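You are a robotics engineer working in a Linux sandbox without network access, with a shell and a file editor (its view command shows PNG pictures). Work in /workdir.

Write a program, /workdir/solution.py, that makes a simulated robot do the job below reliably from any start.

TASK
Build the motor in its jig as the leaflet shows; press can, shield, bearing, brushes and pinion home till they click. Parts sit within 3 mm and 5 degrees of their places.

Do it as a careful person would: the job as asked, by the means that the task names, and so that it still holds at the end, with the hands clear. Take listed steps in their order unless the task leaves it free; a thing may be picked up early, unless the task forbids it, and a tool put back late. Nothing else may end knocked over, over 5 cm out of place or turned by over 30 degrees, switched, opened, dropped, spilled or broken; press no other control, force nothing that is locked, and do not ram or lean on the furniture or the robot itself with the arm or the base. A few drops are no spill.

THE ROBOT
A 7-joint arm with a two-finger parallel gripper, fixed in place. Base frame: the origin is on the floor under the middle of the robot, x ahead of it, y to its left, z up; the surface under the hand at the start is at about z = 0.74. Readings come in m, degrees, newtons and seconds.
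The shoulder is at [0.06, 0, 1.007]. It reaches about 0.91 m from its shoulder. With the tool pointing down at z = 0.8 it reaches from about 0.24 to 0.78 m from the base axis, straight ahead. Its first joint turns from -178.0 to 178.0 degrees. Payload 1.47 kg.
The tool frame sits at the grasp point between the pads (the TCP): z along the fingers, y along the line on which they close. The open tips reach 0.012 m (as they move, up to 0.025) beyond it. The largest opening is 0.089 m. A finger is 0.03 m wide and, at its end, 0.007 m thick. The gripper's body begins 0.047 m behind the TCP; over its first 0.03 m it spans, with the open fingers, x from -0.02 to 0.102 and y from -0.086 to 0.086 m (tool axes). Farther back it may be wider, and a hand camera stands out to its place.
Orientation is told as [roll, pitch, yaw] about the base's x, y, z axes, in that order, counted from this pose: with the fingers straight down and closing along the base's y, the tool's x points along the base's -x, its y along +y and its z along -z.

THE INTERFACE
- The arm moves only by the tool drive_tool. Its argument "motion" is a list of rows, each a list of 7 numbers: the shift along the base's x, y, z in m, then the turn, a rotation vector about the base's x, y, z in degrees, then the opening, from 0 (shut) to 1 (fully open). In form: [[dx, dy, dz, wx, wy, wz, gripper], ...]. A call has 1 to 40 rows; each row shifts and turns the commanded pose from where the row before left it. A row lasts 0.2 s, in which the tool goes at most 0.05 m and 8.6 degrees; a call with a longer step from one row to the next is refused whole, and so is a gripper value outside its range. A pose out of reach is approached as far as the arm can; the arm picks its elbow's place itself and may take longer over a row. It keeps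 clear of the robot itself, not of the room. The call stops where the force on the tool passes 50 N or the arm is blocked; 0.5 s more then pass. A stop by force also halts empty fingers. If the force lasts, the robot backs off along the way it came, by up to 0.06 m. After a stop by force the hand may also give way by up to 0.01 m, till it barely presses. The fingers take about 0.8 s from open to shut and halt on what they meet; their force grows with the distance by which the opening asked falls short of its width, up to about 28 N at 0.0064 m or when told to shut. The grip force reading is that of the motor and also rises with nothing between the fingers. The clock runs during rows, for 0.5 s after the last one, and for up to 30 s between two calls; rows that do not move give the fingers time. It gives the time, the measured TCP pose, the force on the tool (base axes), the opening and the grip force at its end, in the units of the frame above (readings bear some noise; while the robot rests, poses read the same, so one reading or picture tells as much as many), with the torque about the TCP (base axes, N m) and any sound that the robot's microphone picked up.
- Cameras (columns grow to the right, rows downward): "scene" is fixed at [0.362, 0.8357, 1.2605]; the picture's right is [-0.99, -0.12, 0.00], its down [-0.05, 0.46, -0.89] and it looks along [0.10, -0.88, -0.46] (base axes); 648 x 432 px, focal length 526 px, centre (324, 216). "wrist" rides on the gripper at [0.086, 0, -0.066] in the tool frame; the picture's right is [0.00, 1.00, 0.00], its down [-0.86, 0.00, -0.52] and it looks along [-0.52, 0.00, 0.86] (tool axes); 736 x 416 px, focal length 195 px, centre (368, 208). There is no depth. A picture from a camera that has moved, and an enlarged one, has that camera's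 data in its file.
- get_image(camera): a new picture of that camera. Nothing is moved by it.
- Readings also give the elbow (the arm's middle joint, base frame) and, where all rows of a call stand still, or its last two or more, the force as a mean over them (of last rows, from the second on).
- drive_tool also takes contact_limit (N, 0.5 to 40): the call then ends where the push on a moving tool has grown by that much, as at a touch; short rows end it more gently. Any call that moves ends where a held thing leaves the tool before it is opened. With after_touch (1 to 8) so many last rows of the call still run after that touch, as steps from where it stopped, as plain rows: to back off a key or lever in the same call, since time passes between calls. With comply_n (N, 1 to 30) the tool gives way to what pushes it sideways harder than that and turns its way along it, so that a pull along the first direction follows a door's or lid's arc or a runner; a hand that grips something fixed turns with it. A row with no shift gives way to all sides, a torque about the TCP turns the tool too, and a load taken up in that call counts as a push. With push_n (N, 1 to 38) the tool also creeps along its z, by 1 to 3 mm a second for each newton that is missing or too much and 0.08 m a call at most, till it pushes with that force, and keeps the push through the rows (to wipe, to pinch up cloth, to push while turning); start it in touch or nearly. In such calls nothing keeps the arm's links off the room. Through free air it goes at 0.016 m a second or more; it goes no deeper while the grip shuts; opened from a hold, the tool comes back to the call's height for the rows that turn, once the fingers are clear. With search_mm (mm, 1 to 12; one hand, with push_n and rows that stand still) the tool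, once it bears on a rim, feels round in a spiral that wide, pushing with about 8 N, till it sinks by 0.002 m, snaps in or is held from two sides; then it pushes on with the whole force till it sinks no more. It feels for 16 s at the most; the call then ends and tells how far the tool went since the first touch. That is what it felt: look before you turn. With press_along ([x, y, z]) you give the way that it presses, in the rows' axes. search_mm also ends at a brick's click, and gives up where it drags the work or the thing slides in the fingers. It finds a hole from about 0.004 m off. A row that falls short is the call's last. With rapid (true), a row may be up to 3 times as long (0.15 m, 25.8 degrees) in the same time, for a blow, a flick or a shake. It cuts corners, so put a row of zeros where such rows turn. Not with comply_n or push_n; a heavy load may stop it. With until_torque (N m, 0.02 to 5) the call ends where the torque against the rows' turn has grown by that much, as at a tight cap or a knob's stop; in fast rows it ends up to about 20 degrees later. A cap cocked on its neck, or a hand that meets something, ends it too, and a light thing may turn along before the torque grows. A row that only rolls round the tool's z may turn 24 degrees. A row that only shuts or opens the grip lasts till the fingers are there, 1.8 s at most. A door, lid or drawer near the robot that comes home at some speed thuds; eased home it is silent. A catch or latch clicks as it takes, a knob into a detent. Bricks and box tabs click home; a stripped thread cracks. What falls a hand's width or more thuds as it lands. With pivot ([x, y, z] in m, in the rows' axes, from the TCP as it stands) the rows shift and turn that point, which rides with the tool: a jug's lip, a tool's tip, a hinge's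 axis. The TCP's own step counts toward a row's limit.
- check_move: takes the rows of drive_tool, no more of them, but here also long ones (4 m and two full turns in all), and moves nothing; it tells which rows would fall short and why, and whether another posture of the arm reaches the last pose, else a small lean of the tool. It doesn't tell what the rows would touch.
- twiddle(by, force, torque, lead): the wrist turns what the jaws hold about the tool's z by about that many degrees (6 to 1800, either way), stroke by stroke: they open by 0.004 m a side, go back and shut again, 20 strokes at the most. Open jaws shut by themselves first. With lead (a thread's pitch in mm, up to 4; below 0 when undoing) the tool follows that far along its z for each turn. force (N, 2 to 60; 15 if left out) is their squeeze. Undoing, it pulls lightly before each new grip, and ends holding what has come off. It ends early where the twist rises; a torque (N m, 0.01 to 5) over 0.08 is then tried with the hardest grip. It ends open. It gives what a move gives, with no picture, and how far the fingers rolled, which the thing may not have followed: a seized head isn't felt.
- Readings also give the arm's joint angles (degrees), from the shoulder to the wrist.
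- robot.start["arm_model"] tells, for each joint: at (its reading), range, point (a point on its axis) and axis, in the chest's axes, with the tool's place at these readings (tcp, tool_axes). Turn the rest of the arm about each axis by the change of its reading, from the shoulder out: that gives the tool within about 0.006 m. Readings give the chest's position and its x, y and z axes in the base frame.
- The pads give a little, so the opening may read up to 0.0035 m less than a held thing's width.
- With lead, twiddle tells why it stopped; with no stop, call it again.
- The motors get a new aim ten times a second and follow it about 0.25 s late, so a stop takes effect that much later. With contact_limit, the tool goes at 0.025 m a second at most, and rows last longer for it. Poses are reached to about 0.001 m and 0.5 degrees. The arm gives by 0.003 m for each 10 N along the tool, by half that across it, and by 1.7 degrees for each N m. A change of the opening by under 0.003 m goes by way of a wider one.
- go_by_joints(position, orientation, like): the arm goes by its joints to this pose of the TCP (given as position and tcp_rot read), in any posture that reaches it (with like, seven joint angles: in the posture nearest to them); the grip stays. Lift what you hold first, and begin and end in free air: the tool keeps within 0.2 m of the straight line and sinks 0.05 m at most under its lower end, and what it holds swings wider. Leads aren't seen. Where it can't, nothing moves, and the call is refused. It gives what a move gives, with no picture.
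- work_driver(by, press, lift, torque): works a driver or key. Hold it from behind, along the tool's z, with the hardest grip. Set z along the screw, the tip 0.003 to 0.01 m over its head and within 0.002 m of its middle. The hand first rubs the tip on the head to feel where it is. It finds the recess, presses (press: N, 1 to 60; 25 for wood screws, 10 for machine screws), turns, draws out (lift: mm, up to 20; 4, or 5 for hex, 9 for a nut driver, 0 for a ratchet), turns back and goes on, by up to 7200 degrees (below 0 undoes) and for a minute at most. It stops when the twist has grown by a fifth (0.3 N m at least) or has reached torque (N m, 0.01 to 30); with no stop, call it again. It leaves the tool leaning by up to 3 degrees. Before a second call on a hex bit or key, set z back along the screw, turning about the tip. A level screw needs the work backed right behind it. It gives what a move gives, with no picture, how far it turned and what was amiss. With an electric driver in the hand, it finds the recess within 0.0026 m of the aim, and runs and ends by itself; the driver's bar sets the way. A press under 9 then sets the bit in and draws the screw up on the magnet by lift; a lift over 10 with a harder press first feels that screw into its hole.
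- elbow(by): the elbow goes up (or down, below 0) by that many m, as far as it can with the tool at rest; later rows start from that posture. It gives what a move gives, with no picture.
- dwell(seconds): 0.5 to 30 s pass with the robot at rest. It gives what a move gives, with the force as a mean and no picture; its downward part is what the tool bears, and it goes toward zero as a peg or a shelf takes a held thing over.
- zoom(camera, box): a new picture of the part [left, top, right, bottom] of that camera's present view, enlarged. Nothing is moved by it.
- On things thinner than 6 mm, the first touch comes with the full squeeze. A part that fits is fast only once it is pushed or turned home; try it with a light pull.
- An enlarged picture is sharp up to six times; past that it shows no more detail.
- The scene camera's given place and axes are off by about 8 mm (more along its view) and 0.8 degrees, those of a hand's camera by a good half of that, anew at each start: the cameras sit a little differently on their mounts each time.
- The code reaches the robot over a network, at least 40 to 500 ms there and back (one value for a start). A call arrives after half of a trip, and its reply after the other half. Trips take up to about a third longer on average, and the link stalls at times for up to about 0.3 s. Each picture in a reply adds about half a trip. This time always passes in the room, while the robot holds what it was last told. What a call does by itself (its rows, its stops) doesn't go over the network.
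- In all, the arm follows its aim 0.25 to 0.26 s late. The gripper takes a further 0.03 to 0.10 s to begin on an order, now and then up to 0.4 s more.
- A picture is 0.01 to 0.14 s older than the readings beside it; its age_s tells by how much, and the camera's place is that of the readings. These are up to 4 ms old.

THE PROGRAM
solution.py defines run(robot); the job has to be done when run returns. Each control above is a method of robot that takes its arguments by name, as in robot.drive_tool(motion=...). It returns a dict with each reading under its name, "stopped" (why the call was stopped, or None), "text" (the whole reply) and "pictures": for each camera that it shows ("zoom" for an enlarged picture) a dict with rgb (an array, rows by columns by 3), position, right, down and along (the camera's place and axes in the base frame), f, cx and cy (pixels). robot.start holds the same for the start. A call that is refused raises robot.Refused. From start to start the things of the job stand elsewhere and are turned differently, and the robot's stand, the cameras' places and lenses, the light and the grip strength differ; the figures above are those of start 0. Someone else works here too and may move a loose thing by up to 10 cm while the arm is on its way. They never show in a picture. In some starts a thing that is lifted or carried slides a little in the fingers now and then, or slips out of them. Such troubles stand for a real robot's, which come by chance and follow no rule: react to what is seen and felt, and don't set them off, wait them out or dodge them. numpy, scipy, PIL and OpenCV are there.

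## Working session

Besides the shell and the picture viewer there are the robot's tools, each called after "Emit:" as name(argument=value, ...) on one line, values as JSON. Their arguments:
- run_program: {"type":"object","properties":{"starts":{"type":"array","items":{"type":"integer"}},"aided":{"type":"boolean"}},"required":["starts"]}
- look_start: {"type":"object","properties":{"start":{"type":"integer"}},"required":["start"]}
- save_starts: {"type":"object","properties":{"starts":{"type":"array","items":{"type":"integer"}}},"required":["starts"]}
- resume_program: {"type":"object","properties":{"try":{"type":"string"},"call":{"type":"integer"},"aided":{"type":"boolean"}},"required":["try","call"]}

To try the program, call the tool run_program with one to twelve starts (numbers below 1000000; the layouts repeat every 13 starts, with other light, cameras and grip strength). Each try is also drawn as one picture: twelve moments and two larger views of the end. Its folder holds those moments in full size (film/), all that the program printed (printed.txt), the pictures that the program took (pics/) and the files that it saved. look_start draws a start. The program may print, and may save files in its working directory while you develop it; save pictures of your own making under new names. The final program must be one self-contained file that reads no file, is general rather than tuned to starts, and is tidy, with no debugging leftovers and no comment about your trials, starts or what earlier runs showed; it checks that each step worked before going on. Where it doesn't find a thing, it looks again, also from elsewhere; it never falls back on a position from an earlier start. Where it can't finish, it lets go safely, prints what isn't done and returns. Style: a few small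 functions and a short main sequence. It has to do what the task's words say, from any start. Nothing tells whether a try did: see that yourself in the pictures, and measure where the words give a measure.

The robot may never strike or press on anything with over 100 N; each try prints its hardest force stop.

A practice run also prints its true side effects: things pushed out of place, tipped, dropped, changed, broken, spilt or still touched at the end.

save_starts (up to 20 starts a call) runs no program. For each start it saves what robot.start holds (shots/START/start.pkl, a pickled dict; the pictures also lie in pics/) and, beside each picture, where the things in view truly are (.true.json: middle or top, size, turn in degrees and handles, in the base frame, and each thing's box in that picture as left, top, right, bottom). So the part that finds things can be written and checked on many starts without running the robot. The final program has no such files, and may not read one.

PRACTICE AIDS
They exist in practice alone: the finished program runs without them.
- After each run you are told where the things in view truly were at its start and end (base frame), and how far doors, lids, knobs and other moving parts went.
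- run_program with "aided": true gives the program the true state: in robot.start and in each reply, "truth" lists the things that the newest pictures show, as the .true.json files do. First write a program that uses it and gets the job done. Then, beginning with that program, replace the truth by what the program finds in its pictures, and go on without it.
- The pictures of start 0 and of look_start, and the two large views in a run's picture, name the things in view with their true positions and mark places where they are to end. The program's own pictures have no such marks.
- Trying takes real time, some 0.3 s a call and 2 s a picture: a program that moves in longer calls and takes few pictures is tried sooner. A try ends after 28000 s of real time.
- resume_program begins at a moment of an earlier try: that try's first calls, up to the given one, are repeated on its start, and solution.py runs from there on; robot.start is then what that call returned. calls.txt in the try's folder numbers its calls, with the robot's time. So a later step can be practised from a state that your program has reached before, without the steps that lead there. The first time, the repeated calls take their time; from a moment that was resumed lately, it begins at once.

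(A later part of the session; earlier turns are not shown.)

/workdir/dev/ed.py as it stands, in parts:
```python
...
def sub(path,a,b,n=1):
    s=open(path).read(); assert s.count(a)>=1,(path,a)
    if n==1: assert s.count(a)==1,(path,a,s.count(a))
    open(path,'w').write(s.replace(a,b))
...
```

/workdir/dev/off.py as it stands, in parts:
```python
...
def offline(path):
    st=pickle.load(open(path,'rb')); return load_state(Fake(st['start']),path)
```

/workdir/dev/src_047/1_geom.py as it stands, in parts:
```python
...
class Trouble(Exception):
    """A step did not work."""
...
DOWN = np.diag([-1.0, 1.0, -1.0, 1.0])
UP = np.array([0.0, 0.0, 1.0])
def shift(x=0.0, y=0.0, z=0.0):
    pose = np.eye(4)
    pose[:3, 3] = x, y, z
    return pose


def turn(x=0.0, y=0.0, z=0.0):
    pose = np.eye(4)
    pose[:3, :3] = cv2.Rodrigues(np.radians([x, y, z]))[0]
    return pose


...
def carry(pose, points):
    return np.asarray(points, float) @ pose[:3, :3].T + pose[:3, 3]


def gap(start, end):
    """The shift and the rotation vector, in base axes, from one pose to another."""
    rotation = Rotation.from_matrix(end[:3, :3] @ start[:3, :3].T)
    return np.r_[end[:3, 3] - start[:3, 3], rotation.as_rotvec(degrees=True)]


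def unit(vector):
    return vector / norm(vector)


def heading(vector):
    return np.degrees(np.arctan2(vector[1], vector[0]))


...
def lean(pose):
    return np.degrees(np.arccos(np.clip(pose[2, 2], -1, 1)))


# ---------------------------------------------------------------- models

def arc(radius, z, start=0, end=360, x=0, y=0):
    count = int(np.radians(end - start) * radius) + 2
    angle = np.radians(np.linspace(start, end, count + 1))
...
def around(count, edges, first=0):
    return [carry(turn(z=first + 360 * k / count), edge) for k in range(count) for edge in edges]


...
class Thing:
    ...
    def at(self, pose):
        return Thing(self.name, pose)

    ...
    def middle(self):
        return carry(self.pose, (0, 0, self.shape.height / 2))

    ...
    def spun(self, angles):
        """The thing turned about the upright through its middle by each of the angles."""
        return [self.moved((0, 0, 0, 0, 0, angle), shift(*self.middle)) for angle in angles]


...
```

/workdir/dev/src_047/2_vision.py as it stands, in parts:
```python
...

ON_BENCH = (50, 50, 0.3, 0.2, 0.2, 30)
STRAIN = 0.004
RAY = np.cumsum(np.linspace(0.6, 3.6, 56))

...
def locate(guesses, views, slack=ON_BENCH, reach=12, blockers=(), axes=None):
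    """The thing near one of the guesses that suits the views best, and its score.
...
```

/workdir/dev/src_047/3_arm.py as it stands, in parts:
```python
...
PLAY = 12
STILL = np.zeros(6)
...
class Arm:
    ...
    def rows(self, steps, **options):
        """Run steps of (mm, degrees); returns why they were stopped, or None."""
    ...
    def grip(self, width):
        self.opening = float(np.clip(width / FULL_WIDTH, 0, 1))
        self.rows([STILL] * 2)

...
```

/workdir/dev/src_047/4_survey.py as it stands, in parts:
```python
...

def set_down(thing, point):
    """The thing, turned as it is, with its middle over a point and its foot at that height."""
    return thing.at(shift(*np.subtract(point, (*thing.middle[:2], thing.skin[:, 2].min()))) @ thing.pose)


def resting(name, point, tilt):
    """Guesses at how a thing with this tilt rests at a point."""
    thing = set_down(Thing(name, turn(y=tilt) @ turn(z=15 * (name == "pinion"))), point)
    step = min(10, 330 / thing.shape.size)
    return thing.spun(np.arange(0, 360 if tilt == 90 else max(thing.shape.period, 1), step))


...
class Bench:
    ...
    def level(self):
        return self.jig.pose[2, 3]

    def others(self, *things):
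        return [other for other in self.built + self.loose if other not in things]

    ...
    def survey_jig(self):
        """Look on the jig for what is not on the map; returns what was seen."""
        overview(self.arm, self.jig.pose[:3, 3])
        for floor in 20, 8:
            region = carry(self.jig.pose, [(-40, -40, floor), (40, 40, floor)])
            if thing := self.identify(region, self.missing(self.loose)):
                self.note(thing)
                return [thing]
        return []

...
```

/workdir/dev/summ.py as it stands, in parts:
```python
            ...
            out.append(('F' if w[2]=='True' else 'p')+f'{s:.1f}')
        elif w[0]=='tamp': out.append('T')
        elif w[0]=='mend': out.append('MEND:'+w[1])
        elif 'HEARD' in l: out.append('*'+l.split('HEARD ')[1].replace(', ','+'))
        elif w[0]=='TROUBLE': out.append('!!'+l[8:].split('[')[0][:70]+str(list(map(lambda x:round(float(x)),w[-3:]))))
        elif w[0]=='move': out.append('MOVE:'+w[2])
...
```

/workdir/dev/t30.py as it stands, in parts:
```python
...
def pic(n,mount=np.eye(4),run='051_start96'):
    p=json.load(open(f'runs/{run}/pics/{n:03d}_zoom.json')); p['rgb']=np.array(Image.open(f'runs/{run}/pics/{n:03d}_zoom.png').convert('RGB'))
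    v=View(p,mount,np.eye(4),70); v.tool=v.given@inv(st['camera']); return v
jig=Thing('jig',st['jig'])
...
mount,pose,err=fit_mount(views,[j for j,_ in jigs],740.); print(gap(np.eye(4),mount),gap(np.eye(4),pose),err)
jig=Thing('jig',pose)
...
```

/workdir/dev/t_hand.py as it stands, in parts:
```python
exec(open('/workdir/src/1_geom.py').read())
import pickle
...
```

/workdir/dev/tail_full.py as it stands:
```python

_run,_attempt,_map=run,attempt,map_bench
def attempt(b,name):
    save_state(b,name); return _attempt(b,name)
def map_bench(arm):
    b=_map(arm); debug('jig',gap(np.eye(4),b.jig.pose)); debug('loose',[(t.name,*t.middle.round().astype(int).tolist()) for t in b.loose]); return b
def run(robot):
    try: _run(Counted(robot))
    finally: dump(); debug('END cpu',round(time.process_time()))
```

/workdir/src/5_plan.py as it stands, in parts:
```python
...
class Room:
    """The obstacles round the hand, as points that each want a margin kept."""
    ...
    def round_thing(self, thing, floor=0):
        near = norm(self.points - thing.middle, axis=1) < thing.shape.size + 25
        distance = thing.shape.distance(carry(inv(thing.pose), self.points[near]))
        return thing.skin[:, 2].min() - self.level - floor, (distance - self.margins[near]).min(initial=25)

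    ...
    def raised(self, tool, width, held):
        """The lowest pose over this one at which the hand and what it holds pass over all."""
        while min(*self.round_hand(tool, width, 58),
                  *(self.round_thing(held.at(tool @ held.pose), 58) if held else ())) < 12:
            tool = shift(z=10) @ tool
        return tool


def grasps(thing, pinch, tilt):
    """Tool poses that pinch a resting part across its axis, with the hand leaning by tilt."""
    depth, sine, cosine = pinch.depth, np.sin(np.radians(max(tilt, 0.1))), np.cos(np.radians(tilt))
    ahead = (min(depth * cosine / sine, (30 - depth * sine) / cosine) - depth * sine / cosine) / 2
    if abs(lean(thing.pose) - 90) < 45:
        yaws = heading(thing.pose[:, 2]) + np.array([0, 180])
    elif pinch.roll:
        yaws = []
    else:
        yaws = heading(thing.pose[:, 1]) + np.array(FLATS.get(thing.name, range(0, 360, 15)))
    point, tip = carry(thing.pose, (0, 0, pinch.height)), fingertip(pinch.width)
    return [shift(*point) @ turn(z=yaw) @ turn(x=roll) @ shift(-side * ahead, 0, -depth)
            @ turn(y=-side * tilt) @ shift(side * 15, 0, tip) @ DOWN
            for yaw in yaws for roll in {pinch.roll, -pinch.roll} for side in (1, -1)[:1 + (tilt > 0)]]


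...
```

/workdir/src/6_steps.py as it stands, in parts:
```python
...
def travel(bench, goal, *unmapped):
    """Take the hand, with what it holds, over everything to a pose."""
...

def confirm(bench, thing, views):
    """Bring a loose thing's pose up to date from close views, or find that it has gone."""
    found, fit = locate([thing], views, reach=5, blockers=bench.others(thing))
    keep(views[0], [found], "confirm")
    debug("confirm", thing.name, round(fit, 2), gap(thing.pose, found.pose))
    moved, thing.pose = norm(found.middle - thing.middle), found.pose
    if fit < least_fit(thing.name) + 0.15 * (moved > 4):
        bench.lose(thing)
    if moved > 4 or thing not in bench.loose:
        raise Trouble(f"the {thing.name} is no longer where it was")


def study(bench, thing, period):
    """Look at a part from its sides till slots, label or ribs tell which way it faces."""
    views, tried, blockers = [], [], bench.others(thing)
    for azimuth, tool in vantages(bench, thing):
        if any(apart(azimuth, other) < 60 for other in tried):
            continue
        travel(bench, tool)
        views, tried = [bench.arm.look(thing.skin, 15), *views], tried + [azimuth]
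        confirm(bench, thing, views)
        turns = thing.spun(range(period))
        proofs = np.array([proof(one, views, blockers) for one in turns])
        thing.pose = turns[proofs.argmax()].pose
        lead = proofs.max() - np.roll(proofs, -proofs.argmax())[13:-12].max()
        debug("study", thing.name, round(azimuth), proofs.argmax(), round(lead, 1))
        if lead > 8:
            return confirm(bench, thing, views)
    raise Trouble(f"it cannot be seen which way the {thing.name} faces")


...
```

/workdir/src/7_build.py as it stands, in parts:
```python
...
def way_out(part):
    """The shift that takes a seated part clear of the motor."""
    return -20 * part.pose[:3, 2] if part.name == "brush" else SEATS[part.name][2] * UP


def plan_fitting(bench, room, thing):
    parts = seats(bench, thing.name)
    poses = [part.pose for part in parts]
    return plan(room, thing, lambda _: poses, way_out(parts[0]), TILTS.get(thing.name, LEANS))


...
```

```bash
cd /workdir && cp -r src dev/src_051 && cat > /tmp/e.py <<'E'
exec(open('/workdir/dev/ed.py').read())
sub('src/1_geom.py','''    return np.degrees(np.arccos(np.clip(pose[2, 2], -1, 1)))
''','''    return np.degrees(np.arccos(np.clip(pose[2, 2], -1, 1)))


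def slope(pose):
    """The rotation vector by which a pose's axis is off the upright or the level."""
    return (lean(pose) - 90 * round(lean(pose) / 90)) * unit(np.cross(UP, pose[:3, 2]) + 1e-9)
''')
sub('src/2_vision.py','''ON_BENCH = (50, 50, 0.3, 0.2, 0.2, 30)
''','''ON_BENCH = (50, 50, 0.3, 0.2, 0.2, 30)
PROPPED = (50, 50, 8, 15, 15, 30)
''')
sub('src/4_survey.py','''def set_down(thing, point):
    """The thing, turned as it is, with its middle over a point and its foot at that height."""
''','''def set_down(thing, point, tip=(0, 0, 0)):
    """The thing, level but for a tip, with its middle over a point and its foot at that height."""
    thing = thing.at(turn(*tip) @ turn(*-slope(thing.pose)) @ thing.pose)
''')
sub('src/4_survey.py','''        for floor in 20, 8:
            region = carry(self.jig.pose, [(-40, -40, floor), (40, 40, floor)])
''','''        for floor, y, half in (20, 0, 40), (8, 40, 55), (8, -40, 55):
            region = carry(self.jig.pose, [(-half, y - half, floor), (half, y + half, floor)])
''')
sub('src/5_plan.py','''    return [shift(*point) @ turn(z=yaw) @ turn(x=roll) @ shift(-side * ahead, 0, -depth)
''','''    axes = shift(*point) @ turn(*slope(thing.pose))
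    return [axes @ turn(z=yaw) @ turn(x=roll) @ shift(-side * ahead, 0, -depth)
''')
sub('src/6_steps.py','''def confirm(bench, thing, views):
    """Bring a loose thing's pose up to date from close views, or find that it has gone."""
    found, fit = locate([thing], views, reach=5, blockers=bench.others(thing))
''','''def refit(bench, thing, views):
    """A loose thing as close views show it, and the score; one that fell may be propped on another."""
    blockers = bench.others(thing)
    found, fit = locate([thing], views, reach=5, blockers=blockers)
    if thing.name not in bench.upset or Room(bench, thing).round_thing(thing)[1] > 3:
        return found, fit
    tips = np.vstack([[(0, 0, 0)], *around(8, [[(10, 0, 0), (22, 0, 0)]])])
    guesses = [set_down(thing, (*thing.middle[:2], bench.level + floor), tip)
               for floor in (0, 8) for tip in tips]
    propped, better = locate([thing, *guesses], views, PROPPED, 10, blockers)
    debug("propped", thing.name, round(fit, 2), round(better, 2), propped.middle, round(lean(propped.pose)))
    return (propped, better) if better > fit + 0.08 else (found, fit)


def confirm(bench, thing, views):
    """Bring a loose thing's pose up to date from close views, or find that it has gone."""
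    found, fit = refit(bench, thing, views)
''')
E
python3 /tmp/e.py && cat > dev/t31.py <<'E'
__name__='x'
exec(open('/workdir/dev/t30.py').read())
exec(open('/workdir/dev/off.py').read().split('\n',1)[1])
def debug(*a): print('   ',*a)
b=offline([f for f in glob.glob('runs/050_start83/state_310.pkl')][0]); b.upset.add('shield')
s,f=locate(resting('shield',(627,67,740),0),[pic(458,mount)],ON_BENCH,20,[jig])
b.loose=[t for t in b.loose if t.name!='shield']+[s]
for n in 458,461,464,472,475:
    t=time.time(); r,f=refit(b,s,[pic(n,mount)]); print(n,r.middle,slope(r.pose),round(f,2),round(time.time()-t,1))
s.pose=r.pose
m=plan_fitting(b,Room(b,s),s); print(m and (gap(DOWN,m.tool),gap(np.eye(4),inv(m.tool)@s.pose)))
print(set_down(s,(500,0,740)).pose)
E
python3 dev/t31.py
```

```text
[np.float64(0.6), np.float64(0.62), np.float64(0.64), np.float64(0.63), np.float64(0.72), np.float64(0.54)]
[ 0.2  0.5  5.2  0.   0.2 -0.1] [590.2 150.3 740.    0.    0.    0.2] 0.23589737526332044
    propped shield 0.82 0.89 [626.5  68.7 753.5] 11
458 [626.5  68.1 749.5] [ 0. -0.  0.] 0.82 0.6
    propped shield 0.47 0.85 [626.2  68.5 753.9] 11
461 [626.2  68.5 753.9] [11. -0.  0.] 0.85 0.6
    propped shield 0.37 0.82 [626.2  68.8 754. ] 11
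464 [626.2  68.8 754. ] [10.9 -0.1  0. ] 0.82 0.6
    propped shield 0.47 0.86 [626.   68.6 753.9] 11
472 [626.   68.6 753.9] [11. -0.  0.] 0.86 0.6
    propped shield 0.37 0.82 [626.1  68.8 754.1] 11
475 [626.1  68.8 754.1] [10.8 -0.1  0. ] 0.82 0.6
(array([626. ,  65.4, 771.6,   6.5, -11.3, 118.5]), array([   0. ,   -0. ,   27.3, -127.8,  126.8,    0. ]))
[[  0.9  -0.5  -0.  500. ]
 [  0.5   0.9   0.   -0. ]
 [  0.   -0.    1.  740. ]
 [  0.    0.    0.    1. ]]
```

```bash
cd /workdir && cat > /tmp/e.py <<'E'
exec(open('/workdir/dev/ed.py').read())
sub('src/6_steps.py','''        turns = thing.spun(range(period))
''','''        turns = [thing.at(thing.pose @ turn(z=angle)) for angle in range(period)]
''')
E
python3 /tmp/e.py; cat dev/tail_full.py > dev/tail_drop.py; cat >> dev/tail_drop.py <<'E'

_insert=insert; DROPS={}
def insert(b,part):
    if not DROPS:
        rng=np.random.default_rng(int(b.arm.robot.start['pictures']['wrist']['rgb'].sum())+SALT); DROPS['rng']=rng
        DROPS['left']=list(rng.choice(['cap','armature','brush','can','spacer','shield','bearing','pinion'],3,replace=False))
    rng=DROPS['rng']
    if part.name in DROPS['left']:
        DROPS['left'].remove(part.name)
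        a=np.radians(heading(b.origin[:3,3]-b.jig.middle)); r=rng.uniform(38,72)+part.shape.radius*.6
        goal=shift(r*np.cos(a),r*np.sin(a),0)@shift(*way_out(part)*(part.name!='brush')+15*UP)@part.pose@inv(b.held.pose)
        goal=Room(b).raised(goal,b.arm.width,b.held)
        travel(b,goal); debug('DROP',part.name,(b.held.at(goal@b.held.pose).middle-b.jig.pose[:3,3]).round())
        b.arm.grip(b.arm.span+PLAY); b.arm.rows([STILL]*3)
        raise Trouble(f'TEST DROP {part.name}')
    return _insert(b,part)
SALT=0
E
sed -i "s/        elif w\[0\]=='tamp'/        elif w[0]=='DROP': out.append('DROP'+str(w[2:]).replace(\"'\",''))\n        elif w[0]=='propped' and float(w[3])>float(w[2])+.08: out.append('prop'+w[-1]+'z'+w[-2])\n        elif w[0]=='tamp'/" dev/summ.py; sed -i "s/out.append('!!'+l\[8:\].split('\[')\[0\]\[:70\]+str(list(map(lambda x:round(float(x)),w\[-3:\]))))/out.append('!!'+('SLIP' if 'left the tool' in l else '' if 'TEST' in l else l[8:].split('[')[0][:45]))/" dev/summ.py; ./build.sh dev/head.py dev/tail_drop.py; python3 dev/summ.py 050_start76
```

```text
050_start76 | cap@50 p-0.1 | armature@99 t40 !!SLIP | armature@114 !!the armature is no longer where it was  | armature@122 t50 p0.1 | brush@160 *snap p-0.5 | brush@203 *snap p-0.1 | can@250 *thud !!SLIP | can@266 *snap p0.0 | spacer@305 t15 p-0.7 | shield@342 p3.9 T *snap p-0.0 | bearing@380 p4.5 T *snap p-0.1 | pinion@413 *snap p-1.2 END cpu 45
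```

Emit:
run_program(starts=[76,77,78,79,80,81,82,83,84,85,86,87])

```text
start 76: the program ran to its end; ended at 1215 s after 589 calls; force stops 0; side effects: none; picture: runs/052_start76/film.png
truly, at the start (base frame, m): brush end cap middle [0.406, 0.1, 0.76], turned 171.0 degrees; wound armature middle [0.685, 0.473, 0.759], turned -1.0 degrees; brass spacer middle [0.546, 0.447, 0.745], turned -148.0 degrees; motor can middle [0.685, 0.33, 0.77], turned 17.0 degrees; front shield middle [0.623, 0.1, 0.749], turned 81.0 degrees; front bearing middle [0.6, 0.002, 0.745], turned 12.0 degrees; brush cartridge middle [0.402, 0.296, 0.747], turned 45.0 degrees; brush cartridge middle [0.413, 0.182, 0.747], turned -41.0 degrees; motor pinion middle [0.47, 0.232, 0.748], turned 100.0 degrees
truly, at the end (base frame, m): brush end cap middle [0.54, 0.3, 0.78], turned -90.0 degrees; wound armature middle [0.54, 0.3, 0.827], turned 99.0 degrees; motor can middle [0.54, 0.3, 0.824], turned -90.0 degrees; front shield middle [0.54, 0.3, 0.859], turned 90.0 degrees; front bearing middle [0.54, 0.3, 0.868], turned 178.0 degrees; brush cartridge middle [0.54, 0.269, 0.783], turned 0.0 degrees; brush cartridge middle [0.54, 0.331, 0.783], turned 180.0 degrees; motor pinion middle [0.54, 0.3, 0.886], turned -118.0 degrees; armature stand middle [0.54, 0.535, 0.756], turned -90.0 degrees; leaflet middle [0.861, 0.316, 0.873], turned -96.0 degrees
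a pose is out of reach
a move was stopped in row 8: the held thing left the tool; the commanded pose is now the measured one
TEST DROP can
a move was stopped in row 23: the held thing left the tool; the commanded pose is now the measured one
TEST DROP pinion
a move was stopped in row 19: the held thing left the tool; the commanded pose is now the measured one
the fingers met something on their way to the pinion

start 77: the program ran to its end; ended at 623 s after 367 calls; force stops 0; side effects: none; picture: runs/052_start77/film.png
truly, at the start (base frame, m): brush end cap middle [0.462, 0.334, 0.76], turned -98.0 degrees; wound armature middle [0.652, 0.25, 0.759], turned 93.0 degrees; brass spacer middle [0.669, 0.089, 0.745], turned -69.0 degrees; motor can middle [0.712, 0.387, 0.77], turned 140.0 degrees; front shield middle [0.71, 0.165, 0.749], turned -116.0 degrees; front bearing middle [0.277, 0.131, 0.745], turned -58.0 degrees; brush cartridge middle [0.505, 0.063, 0.747], turned -20.0 degrees; brush cartridge middle [0.48, -0.013, 0.747], turned 0.0 degrees; motor pinion middle [0.549, 0.089, 0.748], turned 24.0 degrees; armature stand middle [0.54, 0.435, 0.756], turned -90.0 degrees
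truly, at the end (base frame, m): brush end cap middle [0.54, 0.2, 0.78], turned -90.0 degrees; wound armature middle [0.54, 0.2, 0.827], turned 116.0 degrees; brass spacer middle [0.597, 0.183, 0.747], turned -90.0 degrees; motor can middle [0.54, 0.2, 0.824], turned -90.0 degrees; front shield middle [0.71, 0.165, 0.749], turned -116.0 degrees; front bearing middle [0.277, 0.131, 0.745], turned -58.0 degrees; brush cartridge middle [0.54, 0.168, 0.783], turned 0.0 degrees; brush cartridge middle [0.54, 0.232, 0.783], turned 180.0 degrees; motor pinion middle [0.366, 0.3, 0.748], turned 56.0 degrees; armature stand middle [0.54, 0.435, 0.756], turned -90.0 degrees; leaflet middle [0.887, 0.237, 0.873], turned -88.0 degrees
TEST DROP cap
TEST DROP brush
TEST DROP spacer
there is no way to take the spacer to its place
there is no way to take the spacer to its place
there is no way to take the spacer to its place
there is no way to take the spacer to its place
there is no way to take the spacer to its place
there is no way to take the spacer to its place
there is no way to take the spacer to its place
there is no way to take the spacer to its place
there is no way to take the spacer to its place
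the spacer could not be fitted; not done: spacer, shield, bearing, pinion

start 78: the program ran to its end; ended at 1130 s after 598 calls; force stops 0; side effects: none; picture: runs/052_start78/film.png
truly, at the start (base frame, m): brush end cap middle [0.704, 0.183, 0.76], turned 150.0 degrees; wound armature middle [0.467, 0.084, 0.759], turned 46.0 degrees; brass spacer middle [0.382, 0.28, 0.745], turned -165.0 degrees; motor can middle [0.449, 0.202, 0.77], turned 42.0 degrees; front shield middle [0.574, 0.235, 0.749], turned -38.0 degrees; front bearing middle [0.683, -0.131, 0.745], turned 128.0 degrees; brush cartridge middle [0.568, -0.07, 0.747], turned -30.0 degrees; brush cartridge middle [0.491, -0.025, 0.747], turned -23.0 degrees; motor pinion middle [0.642, 0.107, 0.748], turned 71.0 degrees
truly, at the end (base frame, m): brush end cap middle [0.54, 0.1, 0.78], turned 90.0 degrees; wound armature middle [0.54, 0.1, 0.827], turned 139.0 degrees; motor can middle [0.54, 0.1, 0.824], turned -90.0 degrees; front shield middle [0.54, 0.1, 0.859], turned 0.0 degrees; front bearing middle [0.54, 0.1, 0.868], turned -127.0 degrees; brush cartridge middle [0.54, 0.13, 0.783], turned -179.0 degrees; brush cartridge middle [0.54, 0.068, 0.783], turned 0.0 degrees; motor pinion middle [0.749, -0.058, 0.75], turned 140.0 degrees; leaflet middle [0.868, 0.114, 0.873], turned -92.0 degrees
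TEST DROP armature
the armature is no longer where it was
TEST DROP brush
a move was stopped in row 9: the held thing left the tool; the commanded pose is now the measured one
the can is no longer where it was
TEST DROP shield
a move was stopped in row 12: the held thing left the tool; the commanded pose is now the measured one
there is no way to take the pinion to its place
there is no way to take the pinion to its place
there is no way to take the pinion to its place
there is no way to take the pinion to its place
there is no way to take the pinion to its place
there is no way to take the pinion to its place
there is no way to take the pinion to its place
there is no way to take the pinion to its place
there is no way to take the pinion to its place
the pinion could not be fitted; not done: pinion

start 79: the program ran to its end; ended at 1365 s after 989 calls; force stops 0; side effects: none; picture: runs/052_start79/film.png
truly, at the start (base frame, m): brush end cap middle [0.457, 0.281, 0.76], turned -123.0 degrees; wound armature middle [0.662, 0.245, 0.759], turned -165.0 degrees; brass spacer middle [0.506, -0.155, 0.745], turned 3.0 degrees; motor can middle [0.425, 0.067, 0.77], turned 136.0 degrees; front shield middle [0.675, 0.088, 0.749], turned -140.0 degrees; front bearing middle [0.381, 0.174, 0.745], turned -145.0 degrees; brush cartridge middle [0.607, 0.007, 0.747], turned 13.0 degrees; brush cartridge middle [0.586, -0.087, 0.747], turned -2.0 degrees; motor pinion middle [0.547, 0.045, 0.748], turned 100.0 degrees
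truly, at the end (base frame, m): brush end cap middle [0.54, 0.15, 0.78], turned 90.0 degrees; wound armature middle [0.54, 0.15, 0.827], turned -91.0 degrees; brass spacer middle [0.506, -0.155, 0.745], turned 3.0 degrees; motor can middle [0.209, 0.038, 0.769], turned 10.0 degrees; front shield middle [0.675, 0.088, 0.749], turned -140.0 degrees; front bearing middle [0.381, 0.174, 0.745], turned -145.0 degrees; brush cartridge middle [0.54, 0.181, 0.783], turned -179.0 degrees; brush cartridge middle [0.54, 0.118, 0.783], turned 0.0 degrees; motor pinion middle [0.547, 0.045, 0.748], turned 100.0 degrees
TEST DROP cap
TEST DROP can
the can was not found
the can was not found
the can was not found
the can was not found
the can was not found
the can was not found
the can was not found
the can was not found
the can was not found
the can could not be fitted; not done: can, spacer, shield, bearing, pinion

start 80: the program ran to its end; ended at 985 s after 568 calls; force stops 0; side effects: none; picture: runs/052_start80/film.png
truly, at the start (base frame, m): brush end cap middle [0.692, -0.01, 0.76], turned -114.0 degrees; wound armature middle [0.487, 0.035, 0.759], turned 6.0 degrees; brass spacer middle [0.532, 0.259, 0.745], turned 142.0 degrees; motor can middle [0.74, 0.126, 0.77], turned -125.0 degrees; front shield middle [0.73, 0.261, 0.749], turned -64.0 degrees; front bearing middle [0.466, -0.069, 0.745], turned 83.0 degrees; brush cartridge middle [0.62, 0.051, 0.747], turned -10.0 degrees; brush cartridge middle [0.616, -0.052, 0.747], turned -23.0 degrees; motor pinion middle [0.605, -0.002, 0.748], turned 84.0 degrees
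truly, at the end (base frame, m): brush end cap middle [0.59, 0.15, 0.78], turned -90.0 degrees; wound armature middle [0.59, 0.15, 0.827], turned -109.0 degrees; motor can middle [0.59, 0.15, 0.824], turned -90.0 degrees; front shield middle [0.59, 0.15, 0.859], turned 90.0 degrees; front bearing middle [0.59, 0.15, 0.868], turned -170.0 degrees; brush cartridge middle [0.59, 0.181, 0.783], turned 180.0 degrees; brush cartridge middle [0.59, 0.118, 0.783], turned 0.0 degrees; motor pinion middle [0.59, 0.15, 0.886], turned 121.0 degrees; armature stand middle [0.59, 0.385, 0.756], turned -90.0 degrees; leaflet middle [0.908, 0.128, 0.873], turned -92.0 degrees
TEST DROP armature
the armature is no longer where it was
TEST DROP brush
TEST DROP shield

start 81: the program ran to its end; ended at 798 s after 464 calls; force stops 0; side effects: none; picture: runs/052_start81/film.png
truly, at the start (base frame, m): brush end cap middle [0.548, 0.268, 0.76], turned -108.0 degrees; wound armature middle [0.675, 0.189, 0.759], turned -25.0 degrees; brass spacer middle [0.498, 0.168, 0.745], turned 175.0 degrees; motor can middle [0.738, 0.363, 0.77], turned -126.0 degrees; front shield middle [0.573, -0.111, 0.749], turned -63.0 degrees; front bearing middle [0.709, 0.042, 0.745], turned -167.0 degrees; brush cartridge middle [0.437, 0.063, 0.747], turned -8.0 degrees; brush cartridge middle [0.585, -0.005, 0.747], turned 6.0 degrees; motor pinion middle [0.652, 0.026, 0.748], turned -144.0 degrees
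truly, at the end (base frame, m): brush end cap middle [0.59, 0.15, 0.78], turned -90.0 degrees; wound armature middle [0.59, 0.15, 0.827], turned -105.0 degrees; motor can middle [0.59, 0.15, 0.824], turned -90.0 degrees; front shield middle [0.59, 0.15, 0.859], turned 1.0 degrees; front bearing middle [0.59, 0.15, 0.868], turned 23.0 degrees; brush cartridge middle [0.59, 0.119, 0.783], turned 0.0 degrees; brush cartridge middle [0.59, 0.182, 0.783], turned -180.0 degrees; motor pinion middle [0.59, 0.15, 0.886], turned -62.0 degrees; armature stand middle [0.59, 0.385, 0.756], turned -90.0 degrees; leaflet middle [0.889, 0.023, 0.873], turned -101.0 degrees
a move was stopped in row 8: the held thing left the tool; the commanded pose is now the measured one
a move was stopped in row 18: the held thing left the tool; the commanded pose is now the measured one
TEST DROP bearing

start 82: the program ran to its end; ended at 904 s after 457 calls; force stops 0; side effects: none; picture: runs/052_start82/film.png
truly, at the start (base frame, m): brush end cap middle [0.396, 0.269, 0.76], turned -69.0 degrees; wound armature middle [0.412, 0.14, 0.759], turned -166.0 degrees; brass spacer middle [0.584, 0.2, 0.745], turned -120.0 degrees; motor can middle [0.653, 0.226, 0.77], turned 174.0 degrees; front shield middle [0.524, -0.222, 0.749], turned 114.0 degrees; front bearing middle [0.494, 0.201, 0.745], turned -7.0 degrees; brush cartridge middle [0.627, -0.051, 0.747], turned 14.0 degrees; brush cartridge middle [0.525, -0.072, 0.747], turned -11.0 degrees; motor pinion middle [0.737, 0.081, 0.748], turned 55.0 degrees
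truly, at the end (base frame, m): brush end cap middle [0.54, 0.1, 0.78], turned -90.0 degrees; wound armature middle [0.54, 0.1, 0.827], turned -76.0 degrees; motor can middle [0.54, 0.1, 0.824], turned -90.0 degrees; front shield middle [0.54, 0.1, 0.859], turned 91.0 degrees; front bearing middle [0.54, 0.1, 0.868], turned -156.0 degrees; brush cartridge middle [0.54, 0.068, 0.783], turned 0.0 degrees; brush cartridge middle [0.54, 0.132, 0.783], turned 180.0 degrees; motor pinion middle [0.54, 0.1, 0.886], turned -58.0 degrees; armature stand middle [0.54, 0.335, 0.756], turned -90.0 degrees; leaflet middle [0.869, 0.223, 0.873], turned -89.0 degrees
TEST DROP brush
the brush is no longer where it was
TEST DROP bearing
a move was stopped in row 34: the held thing left the tool; the commanded pose is now the measured one

start 83: the program ran to its end; ended at 1075 s after 516 calls; force stops 0; side effects: none; picture: runs/052_start83/film.png
truly, at the start (base frame, m): brush end cap middle [0.393, 0.149, 0.76], turned -163.0 degrees; wound armature middle [0.593, 0.162, 0.778], turned 87.0 degrees; brass spacer middle [0.633, -0.012, 0.745], turned -125.0 degrees; motor can middle [0.765, 0.144, 0.77], turned 72.0 degrees; front shield middle [0.679, -0.162, 0.749], turned 99.0 degrees; front bearing middle [0.502, -0.077, 0.745], turned -31.0 degrees; brush cartridge middle [0.662, 0.037, 0.747], turned 4.0 degrees; brush cartridge middle [0.418, 0.041, 0.747], turned -27.0 degrees; motor pinion middle [0.448, -0.1, 0.748], turned -23.0 degrees
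truly, at the end (base frame, m): brush end cap middle [0.59, 0.15, 0.78], turned -90.0 degrees; wound armature middle [0.59, 0.15, 0.827], turned -116.0 degrees; motor can middle [0.59, 0.15, 0.824], turned -90.0 degrees; front shield middle [0.59, 0.15, 0.859], turned 89.0 degrees; front bearing middle [0.59, 0.15, 0.868], turned 75.0 degrees; brush cartridge middle [0.59, 0.181, 0.783], turned -168.0 degrees; brush cartridge middle [0.59, 0.118, 0.783], turned -1.0 degrees; motor pinion middle [0.59, 0.15, 0.886], turned 32.0 degrees; armature stand middle [0.59, 0.385, 0.756], turned -90.0 degrees; leaflet middle [0.968, 0.047, 0.873], turned -90.0 degrees
the brush is no longer where it was
TEST DROP brush
a pose is out of reach
TEST DROP shield

start 84: the program ran to its end; ended at 1009 s after 532 calls; force stops 0; side effects: none; picture: runs/052_start84/film.png
truly, at the start (base frame, m): brush end cap middle [0.649, 0.271, 0.76], turned -86.0 degrees; wound armature middle [0.674, 0.591, 0.759], turned -162.0 degrees; brass spacer middle [0.419, 0.284, 0.745], turned 50.0 degrees; motor can middle [0.596, 0.414, 0.77], turned -122.0 degrees; front shield middle [0.402, 0.104, 0.749], turned -138.0 degrees; front bearing middle [0.438, 0.332, 0.745], turned 103.0 degrees; brush cartridge middle [0.51, 0.19, 0.747], turned -7.0 degrees; brush cartridge middle [0.511, 0.066, 0.747], turned 4.0 degrees; motor pinion middle [0.388, 0.346, 0.748], turned 157.0 degrees; armature stand middle [0.54, 0.535, 0.756], turned -90.0 degrees
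truly, at the end (base frame, m): brush end cap middle [0.54, 0.3, 0.78], turned 90.0 degrees; wound armature middle [0.54, 0.3, 0.827], turned 71.0 degrees; motor can middle [0.54, 0.3, 0.824], turned -90.0 degrees; front shield middle [0.54, 0.3, 0.859], turned -180.0 degrees; front bearing middle [0.54, 0.3, 0.868], turned -169.0 degrees; brush cartridge middle [0.54, 0.331, 0.783], turned -180.0 degrees; brush cartridge middle [0.54, 0.268, 0.783], turned 0.0 degrees; motor pinion middle [0.474, 0.341, 0.75], turned 164.0 degrees; armature stand middle [0.54, 0.535, 0.756], turned -90.0 degrees
TEST DROP armature
a move was stopped in row 8: the held thing left the tool; the commanded pose is now the measured one
a move was stopped in row 26: the held thing left the tool; the commanded pose is now the measured one
a move was stopped in row 8: the held thing left the tool; the commanded pose is now the measured one
a move was stopped in row 7: the held thing left the tool; the commanded pose is now the measured one
TEST DROP pinion
there is no way to take the pinion to its place
there is no way to take the pinion to its place
there is no way to take the pinion to its place
there is no way to take the pinion to its place
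there is no way to take the pinion to its place
there is no way to take the pinion to its place
there is no way to take the pinion to its place
there is no way to take the pinion to its place
there is no way to take the pinion to its place
the pinion could not be fitted; not done: pinion

start 85: the program ran to its end; ended at 939 s after 448 calls; force stops 0; side effects: none; picture: runs/052_start85/film.png
truly, at the start (base frame, m): brush end cap middle [0.443, 0.261, 0.76], turned -125.0 degrees; wound armature middle [0.59, 0.342, 0.759], turned -43.0 degrees; brass spacer middle [0.67, -0.012, 0.745], turned 16.0 degrees; motor can middle [0.735, 0.329, 0.77], turned 138.0 degrees; front shield middle [0.476, 0.152, 0.749], turned 74.0 degrees; front bearing middle [0.734, -0.083, 0.745], turned 144.0 degrees; brush cartridge middle [0.526, 0.061, 0.747], turned 32.0 degrees; brush cartridge middle [0.442, 0.05, 0.747], turned -30.0 degrees; motor pinion middle [0.682, 0.164, 0.748], turned 8.0 degrees; armature stand middle [0.59, 0.435, 0.756], turned -90.0 degrees
truly, at the end (base frame, m): brush end cap middle [0.59, 0.2, 0.78], turned -90.0 degrees; wound armature middle [0.591, 0.2, 0.827], turned -26.0 degrees; motor can middle [0.59, 0.2, 0.824], turned -90.0 degrees; front shield middle [0.59, 0.2, 0.859], turned 179.0 degrees; front bearing middle [0.59, 0.2, 0.868], turned -112.0 degrees; brush cartridge middle [0.59, 0.168, 0.783], turned 0.0 degrees; brush cartridge middle [0.59, 0.231, 0.783], turned -180.0 degrees; motor pinion middle [0.591, 0.2, 0.886], turned 31.0 degrees; armature stand middle [0.59, 0.435, 0.756], turned -90.0 degrees; leaflet middle [0.926, 0.159, 0.873], turned -92.0 degrees
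a pose is out of reach
TEST DROP spacer
TEST DROP shield

start 86: the program ran to its end; ended at 788 s after 515 calls; force stops 0; side effects: none; picture: runs/052_start86/film.png
truly, at the start (base frame, m): brush end cap middle [0.42, 0.236, 0.76], turned 106.0 degrees; wound armature middle [0.328, 0.356, 0.759], turned -49.0 degrees; brass spacer middle [0.647, 0.28, 0.745], turned -53.0 degrees; motor can middle [0.694, 0.141, 0.77], turned -99.0 degrees; front shield middle [0.628, -0.024, 0.749], turned -35.0 degrees; front bearing middle [0.455, 0.107, 0.745], turned -55.0 degrees; brush cartridge middle [0.381, 0.135, 0.747], turned -26.0 degrees; brush cartridge middle [0.554, 0.079, 0.747], turned -16.0 degrees; motor pinion middle [0.575, -0.102, 0.748], turned -170.0 degrees
truly, at the end (base frame, m): brush end cap middle [0.54, 0.2, 0.78], turned 90.0 degrees; motor can middle [0.54, 0.2, 0.824], turned -90.0 degrees; front shield middle [0.54, 0.2, 0.859], turned 1.0 degrees; front bearing middle [0.571, 0.151, 0.753], turned 115.0 degrees; brush cartridge middle [0.54, 0.231, 0.783], turned 180.0 degrees; motor pinion middle [0.575, -0.102, 0.748], turned -170.0 degrees; armature stand middle [0.54, 0.435, 0.756], turned -90.0 degrees; empty kit tote middle [0.88, 0.72, 0.77], turned -87.0 degrees
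TEST DROP armature
TEST DROP brush
TEST DROP bearing
the bearing could not be pressed home
the bearing could not be pressed home
there is no way to take the bearing to its place
there is no way to take the bearing to its place
there is no way to take the bearing to its place
there is no way to take the bearing to its place
there is no way to take the bearing to its place
there is no way to take the bearing to its place
there is no way to take the bearing to its place
the bearing could not be fitted; not done: bearing, pinion

start 87: the program ran to its end; ended at 943 s after 502 calls; force stops 0; side effects: none; picture: runs/052_start87/film.png
truly, at the start (base frame, m): brush end cap middle [0.675, 0.322, 0.76], turned 169.0 degrees; wound armature middle [0.799, 0.411, 0.759], turned -81.0 degrees; brass spacer middle [0.579, -0.012, 0.745], turned 7.0 degrees; motor can middle [0.514, 0.263, 0.77], turned -172.0 degrees; front shield middle [0.806, 0.135, 0.749], turned -63.0 degrees; front bearing middle [0.417, 0.168, 0.745], turned -8.0 degrees; brush cartridge middle [0.723, 0.209, 0.747], turned 30.0 degrees; brush cartridge middle [0.498, 0.018, 0.747], turned 34.0 degrees; motor pinion middle [0.549, 0.162, 0.748], turned -26.0 degrees; armature stand middle [0.64, 0.435, 0.756], turned -90.0 degrees
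truly, at the end (base frame, m): brush end cap middle [0.64, 0.2, 0.78], turned 90.0 degrees; wound armature middle [0.64, 0.199, 0.827], turned -10.0 degrees; motor can middle [0.64, 0.2, 0.824], turned -90.0 degrees; front shield middle [0.64, 0.2, 0.859], turned 0.0 degrees; front bearing middle [0.64, 0.2, 0.868], turned 96.0 degrees; brush cartridge middle [0.64, 0.231, 0.783], turned -180.0 degrees; brush cartridge middle [0.64, 0.168, 0.783], turned 0.0 degrees; motor pinion middle [0.64, 0.199, 0.886], turned -178.0 degrees; armature stand middle [0.64, 0.435, 0.756], turned -90.0 degrees; leaflet middle [0.99, 0.255, 0.873], turned -90.0 degrees
TEST DROP cap
a pose is out of reach
TEST DROP pinion
```

```bash
cd /workdir; python3 dev/summ.py 052 | sed -E 's/(\| [a-z]+@[0-9]+ !!(there is no way|the can was not)[^|]*){3,}/| ...noway /' | sed -E 's/\*snap p-?[0-9.]+/ok/g; s/p[0-9.]+ T ok/ok/g' | grep .
```

```text
052_start76 | cap@49 p0.3 | armature@84 t40 !!a pose is out of reach  | armature@100 t46 p0.0 | brush@137 ok | brush@187 ok | can@229 DROP[71., 15., 204.] *thud !! | can@253 MOVE:can t32 | can@279 MOVE:can t58 | can@299 MOVE:can t58 | can@322 MOVE:can t60 | can@341 ok | spacer@380 t15 p-0.9 | shield@416 ok | bearing@460 *thud !!SLIP | bearing@473 ok | pinion@507 DROP[-53., -51., 182.] *thud !! | pinion@525 *thud !!SLIP | pinion@539 !!the fingers met something on their way to the | pinion@551 ok END cpu 69
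052_start77 | cap@49 DROP[-31., 53., 100.] !! | cap@68 p-0.1 | armature@113 MOVE:armature | armature@133 t40 p0.1 | brush@171 DROP[-20., -106., 78.] !! | brush@189 ok | brush@232 MOVE:pinion | brush@249 ok | can@286 t15 ok | spacer@322 t15 DROP[43., -37., 178.] *thud !! | ...noway 
052_start78 | cap@48 p-0.4 | armature@90 t46 DROP[-49., 12., 146.] !! | armature@105 MOVE:armature t28 | armature@125 !!the armature is no longer where it was  | armature@133 t40 p4.5 T p-0.8 | brush@186 DROP[-26., -98., 78.] !! | brush@203 !!SLIP | brush@220 ok | brush@261 MOVE:brush | brush@278 ok | can@321 !!the can is no longer where it was  | can@328 ok | spacer@370 t15 p-0.3 | shield@404 DROP[14., 55., 184.] *thud !! | shield@424 MOVE:shield t58 | shield@443 MOVE:shield t58 | shield@460 ok | bearing@502 ok | pinion@539 !!SLIP | pinion@555 seat?0.12 !!there is no way to take the pinion to its pla | ...noway 
052_start79 | cap@48 DROP[-48., 76., 100.] !! | cap@69 MOVE:cap t58 | cap@91 MOVE:cap t32 | cap@109 p0.2 | armature@152 t45 p-0.1 | brush@194 ok | brush@234 ok | can@281 DROP[-55., -39., 204.] *thud !! | can@300 seat?0.14 seat?0.11 seat?0.13 !!the can was not found  | can@391 seat?0.13 seat?0.12 !!the can was not found  | can@465 seat?0.14 seat?0.15 !!the can was not found  | can@541 seat?0.14 seat?0.13 !!the can was not found  | can@615 seat?0.12 seat?0.12 !!the can was not found  | can@689 seat?0.14 seat?0.16 !!the can was not found  | can@763 seat?0.14 seat?0.15 !!the can was not found  | can@837 seat?0.13 seat?0.14 !!the can was not found  | can@914 seat?0.12 seat?0.12 !!the can was not found  END cpu 170
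052_start80 | cap@49 p-0.1 | armature@93 t45 DROP[-66., -30., 146.] !! | armature@111 seat?0.11 MOVE:armature !!the armature is no longer where it was  | armature@142 MOVE:armature t58 | armature@157 t40 slid[-0.4, -0.1, -2.5, -0.3, 0.3, -0.0] p-3.1 T p-0.7 | brush@215 DROP[14., -87., 78.] !! | brush@234 ok | brush@274 MOVE:brush | brush@291 ok | can@343 ok | spacer@376 t15 p0.6 | shield@408 t15 DROP[53., 42., 184.] *thud !! | shield@427 MOVE:shield t58 | shield@446 MOVE:shield t62 | shield@463 ok | bearing@505 ok | pinion@539 ok END cpu 61
052_start81 | cap@51 !!SLIP | cap@68 p0.7 | armature@110 t50 p0.1 | brush@149 ok | brush@196 ok | can@235 t15 slid[-0.1, -0.1, -3.8, 0.1, 0.2, 0.1] ok | spacer@271 t15 *thud !!SLIP | spacer@289 t15 p-0.5 | shield@320 slid[-0.1, -0.2, -3.1, 0.1, -0.0, 0.3] ok | bearing@363 DROP[58., -52., 180.] *thud !! | bearing@383 ok | pinion@422 ok END cpu 36
052_start82 | cap@49 p0.3 | armature@89 t45 p-0.1 | brush@125 DROP[32., -89., 78.] !! | brush@141 !!the brush is no longer where it was  | brush@149 ok | brush@189 ok | can@236 ok | spacer@274 t15 p-0.5 | shield@305 ok | bearing@348 DROP[-20., 43., 180.] *thud !! | bearing@366 ok | pinion@400 *thud !!SLIP | pinion@417 t15 ok END cpu 34
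052_start83 | cap@57 MOVE:armature | cap@73 p0.2 | armature@109 t50 p-0.7 | brush@151 !!the brush is no longer where it was  | brush@159 DROP[52., -61., 78.] !! | brush@177 MOVE:brush | brush@195 ok | brush@232 ok | can@270 t15 !!a pose is out of reach  | can@289 t15 ok | spacer@322 t15 p-0.1 | shield@348 DROP[19., -64., 184.] *thud !! | shield@368 MOVE:shield t58 | shield@387 MOVE:shield t41 | shield@405 ok | bearing@444 ok | pinion@480 ok END cpu 65
052_start84 | cap@48 p-0.3 | armature@98 MOVE:armature t31 | armature@113 t45 DROP[32., -40., 146.] !! | armature@133 MOVE:armature !!SLIP | armature@150 MOVE:armature | armature@167 t45 p-0.2 | brush@205 ok | brush@241 ok | can@285 ok | spacer@319 t15 *thud !!SLIP | spacer@333 t15 p-0.6 | shield@371 !!SLIP | shield@388 !!SLIP | shield@405 ok | bearing@450 ok | pinion@485 DROP[-70., 21., 182.] *thud !! | ...noway 
052_start85 | cap@48 p0.5 | armature@85 t45 !!a pose is out of reach  | armature@104 t45 p-0.4 | brush@152 ok | brush@202 ok | can@243 t15 ok | spacer@278 t15 DROP[26., -69., 178.] *thud !! | spacer@296 t15 p-0.6 | shield@327 DROP[-79., -33., 184.] *thud !! | shield@346 ok | bearing@386 ok | pinion@418 ok END cpu 41
052_start86 | cap@48 p-0.1 | armature@95 t50 DROP[-46., 56., 146.] !! | armature@111 t45 p-0.6 | brush@151 DROP[5., -99., 78.] !! | brush@169 ok | brush@214 ok | can@257 ok | spacer@297 t15 p0.1 | shield@326 ok | bearing@364 DROP[-48., -52., 180.] *thud !! | bearing@379 seat?0.6 T p-3.3 !!the bearing could not be pressed home  | bearing@404 seat?0.63 T p-3.2 !!the bearing could not be pressed home  | ...noway 
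052_start87 | cap@50 DROP[20., 71., 100.] !! | cap@72 MOVE:cap | cap@92 MOVE:cap t58 | cap@111 p-0.3 | armature@159 t45 !!a pose is out of reach  | armature@176 t45 p-0.5 | brush@215 ok | brush@260 ok | can@302 ok | spacer@336 t15 p-0.1 | shield@366 t15 ok | bearing@412 ok | pinion@449 DROP[-43., -18., 182.] *thud+thud !! | pinion@465 ok END cpu 42
```

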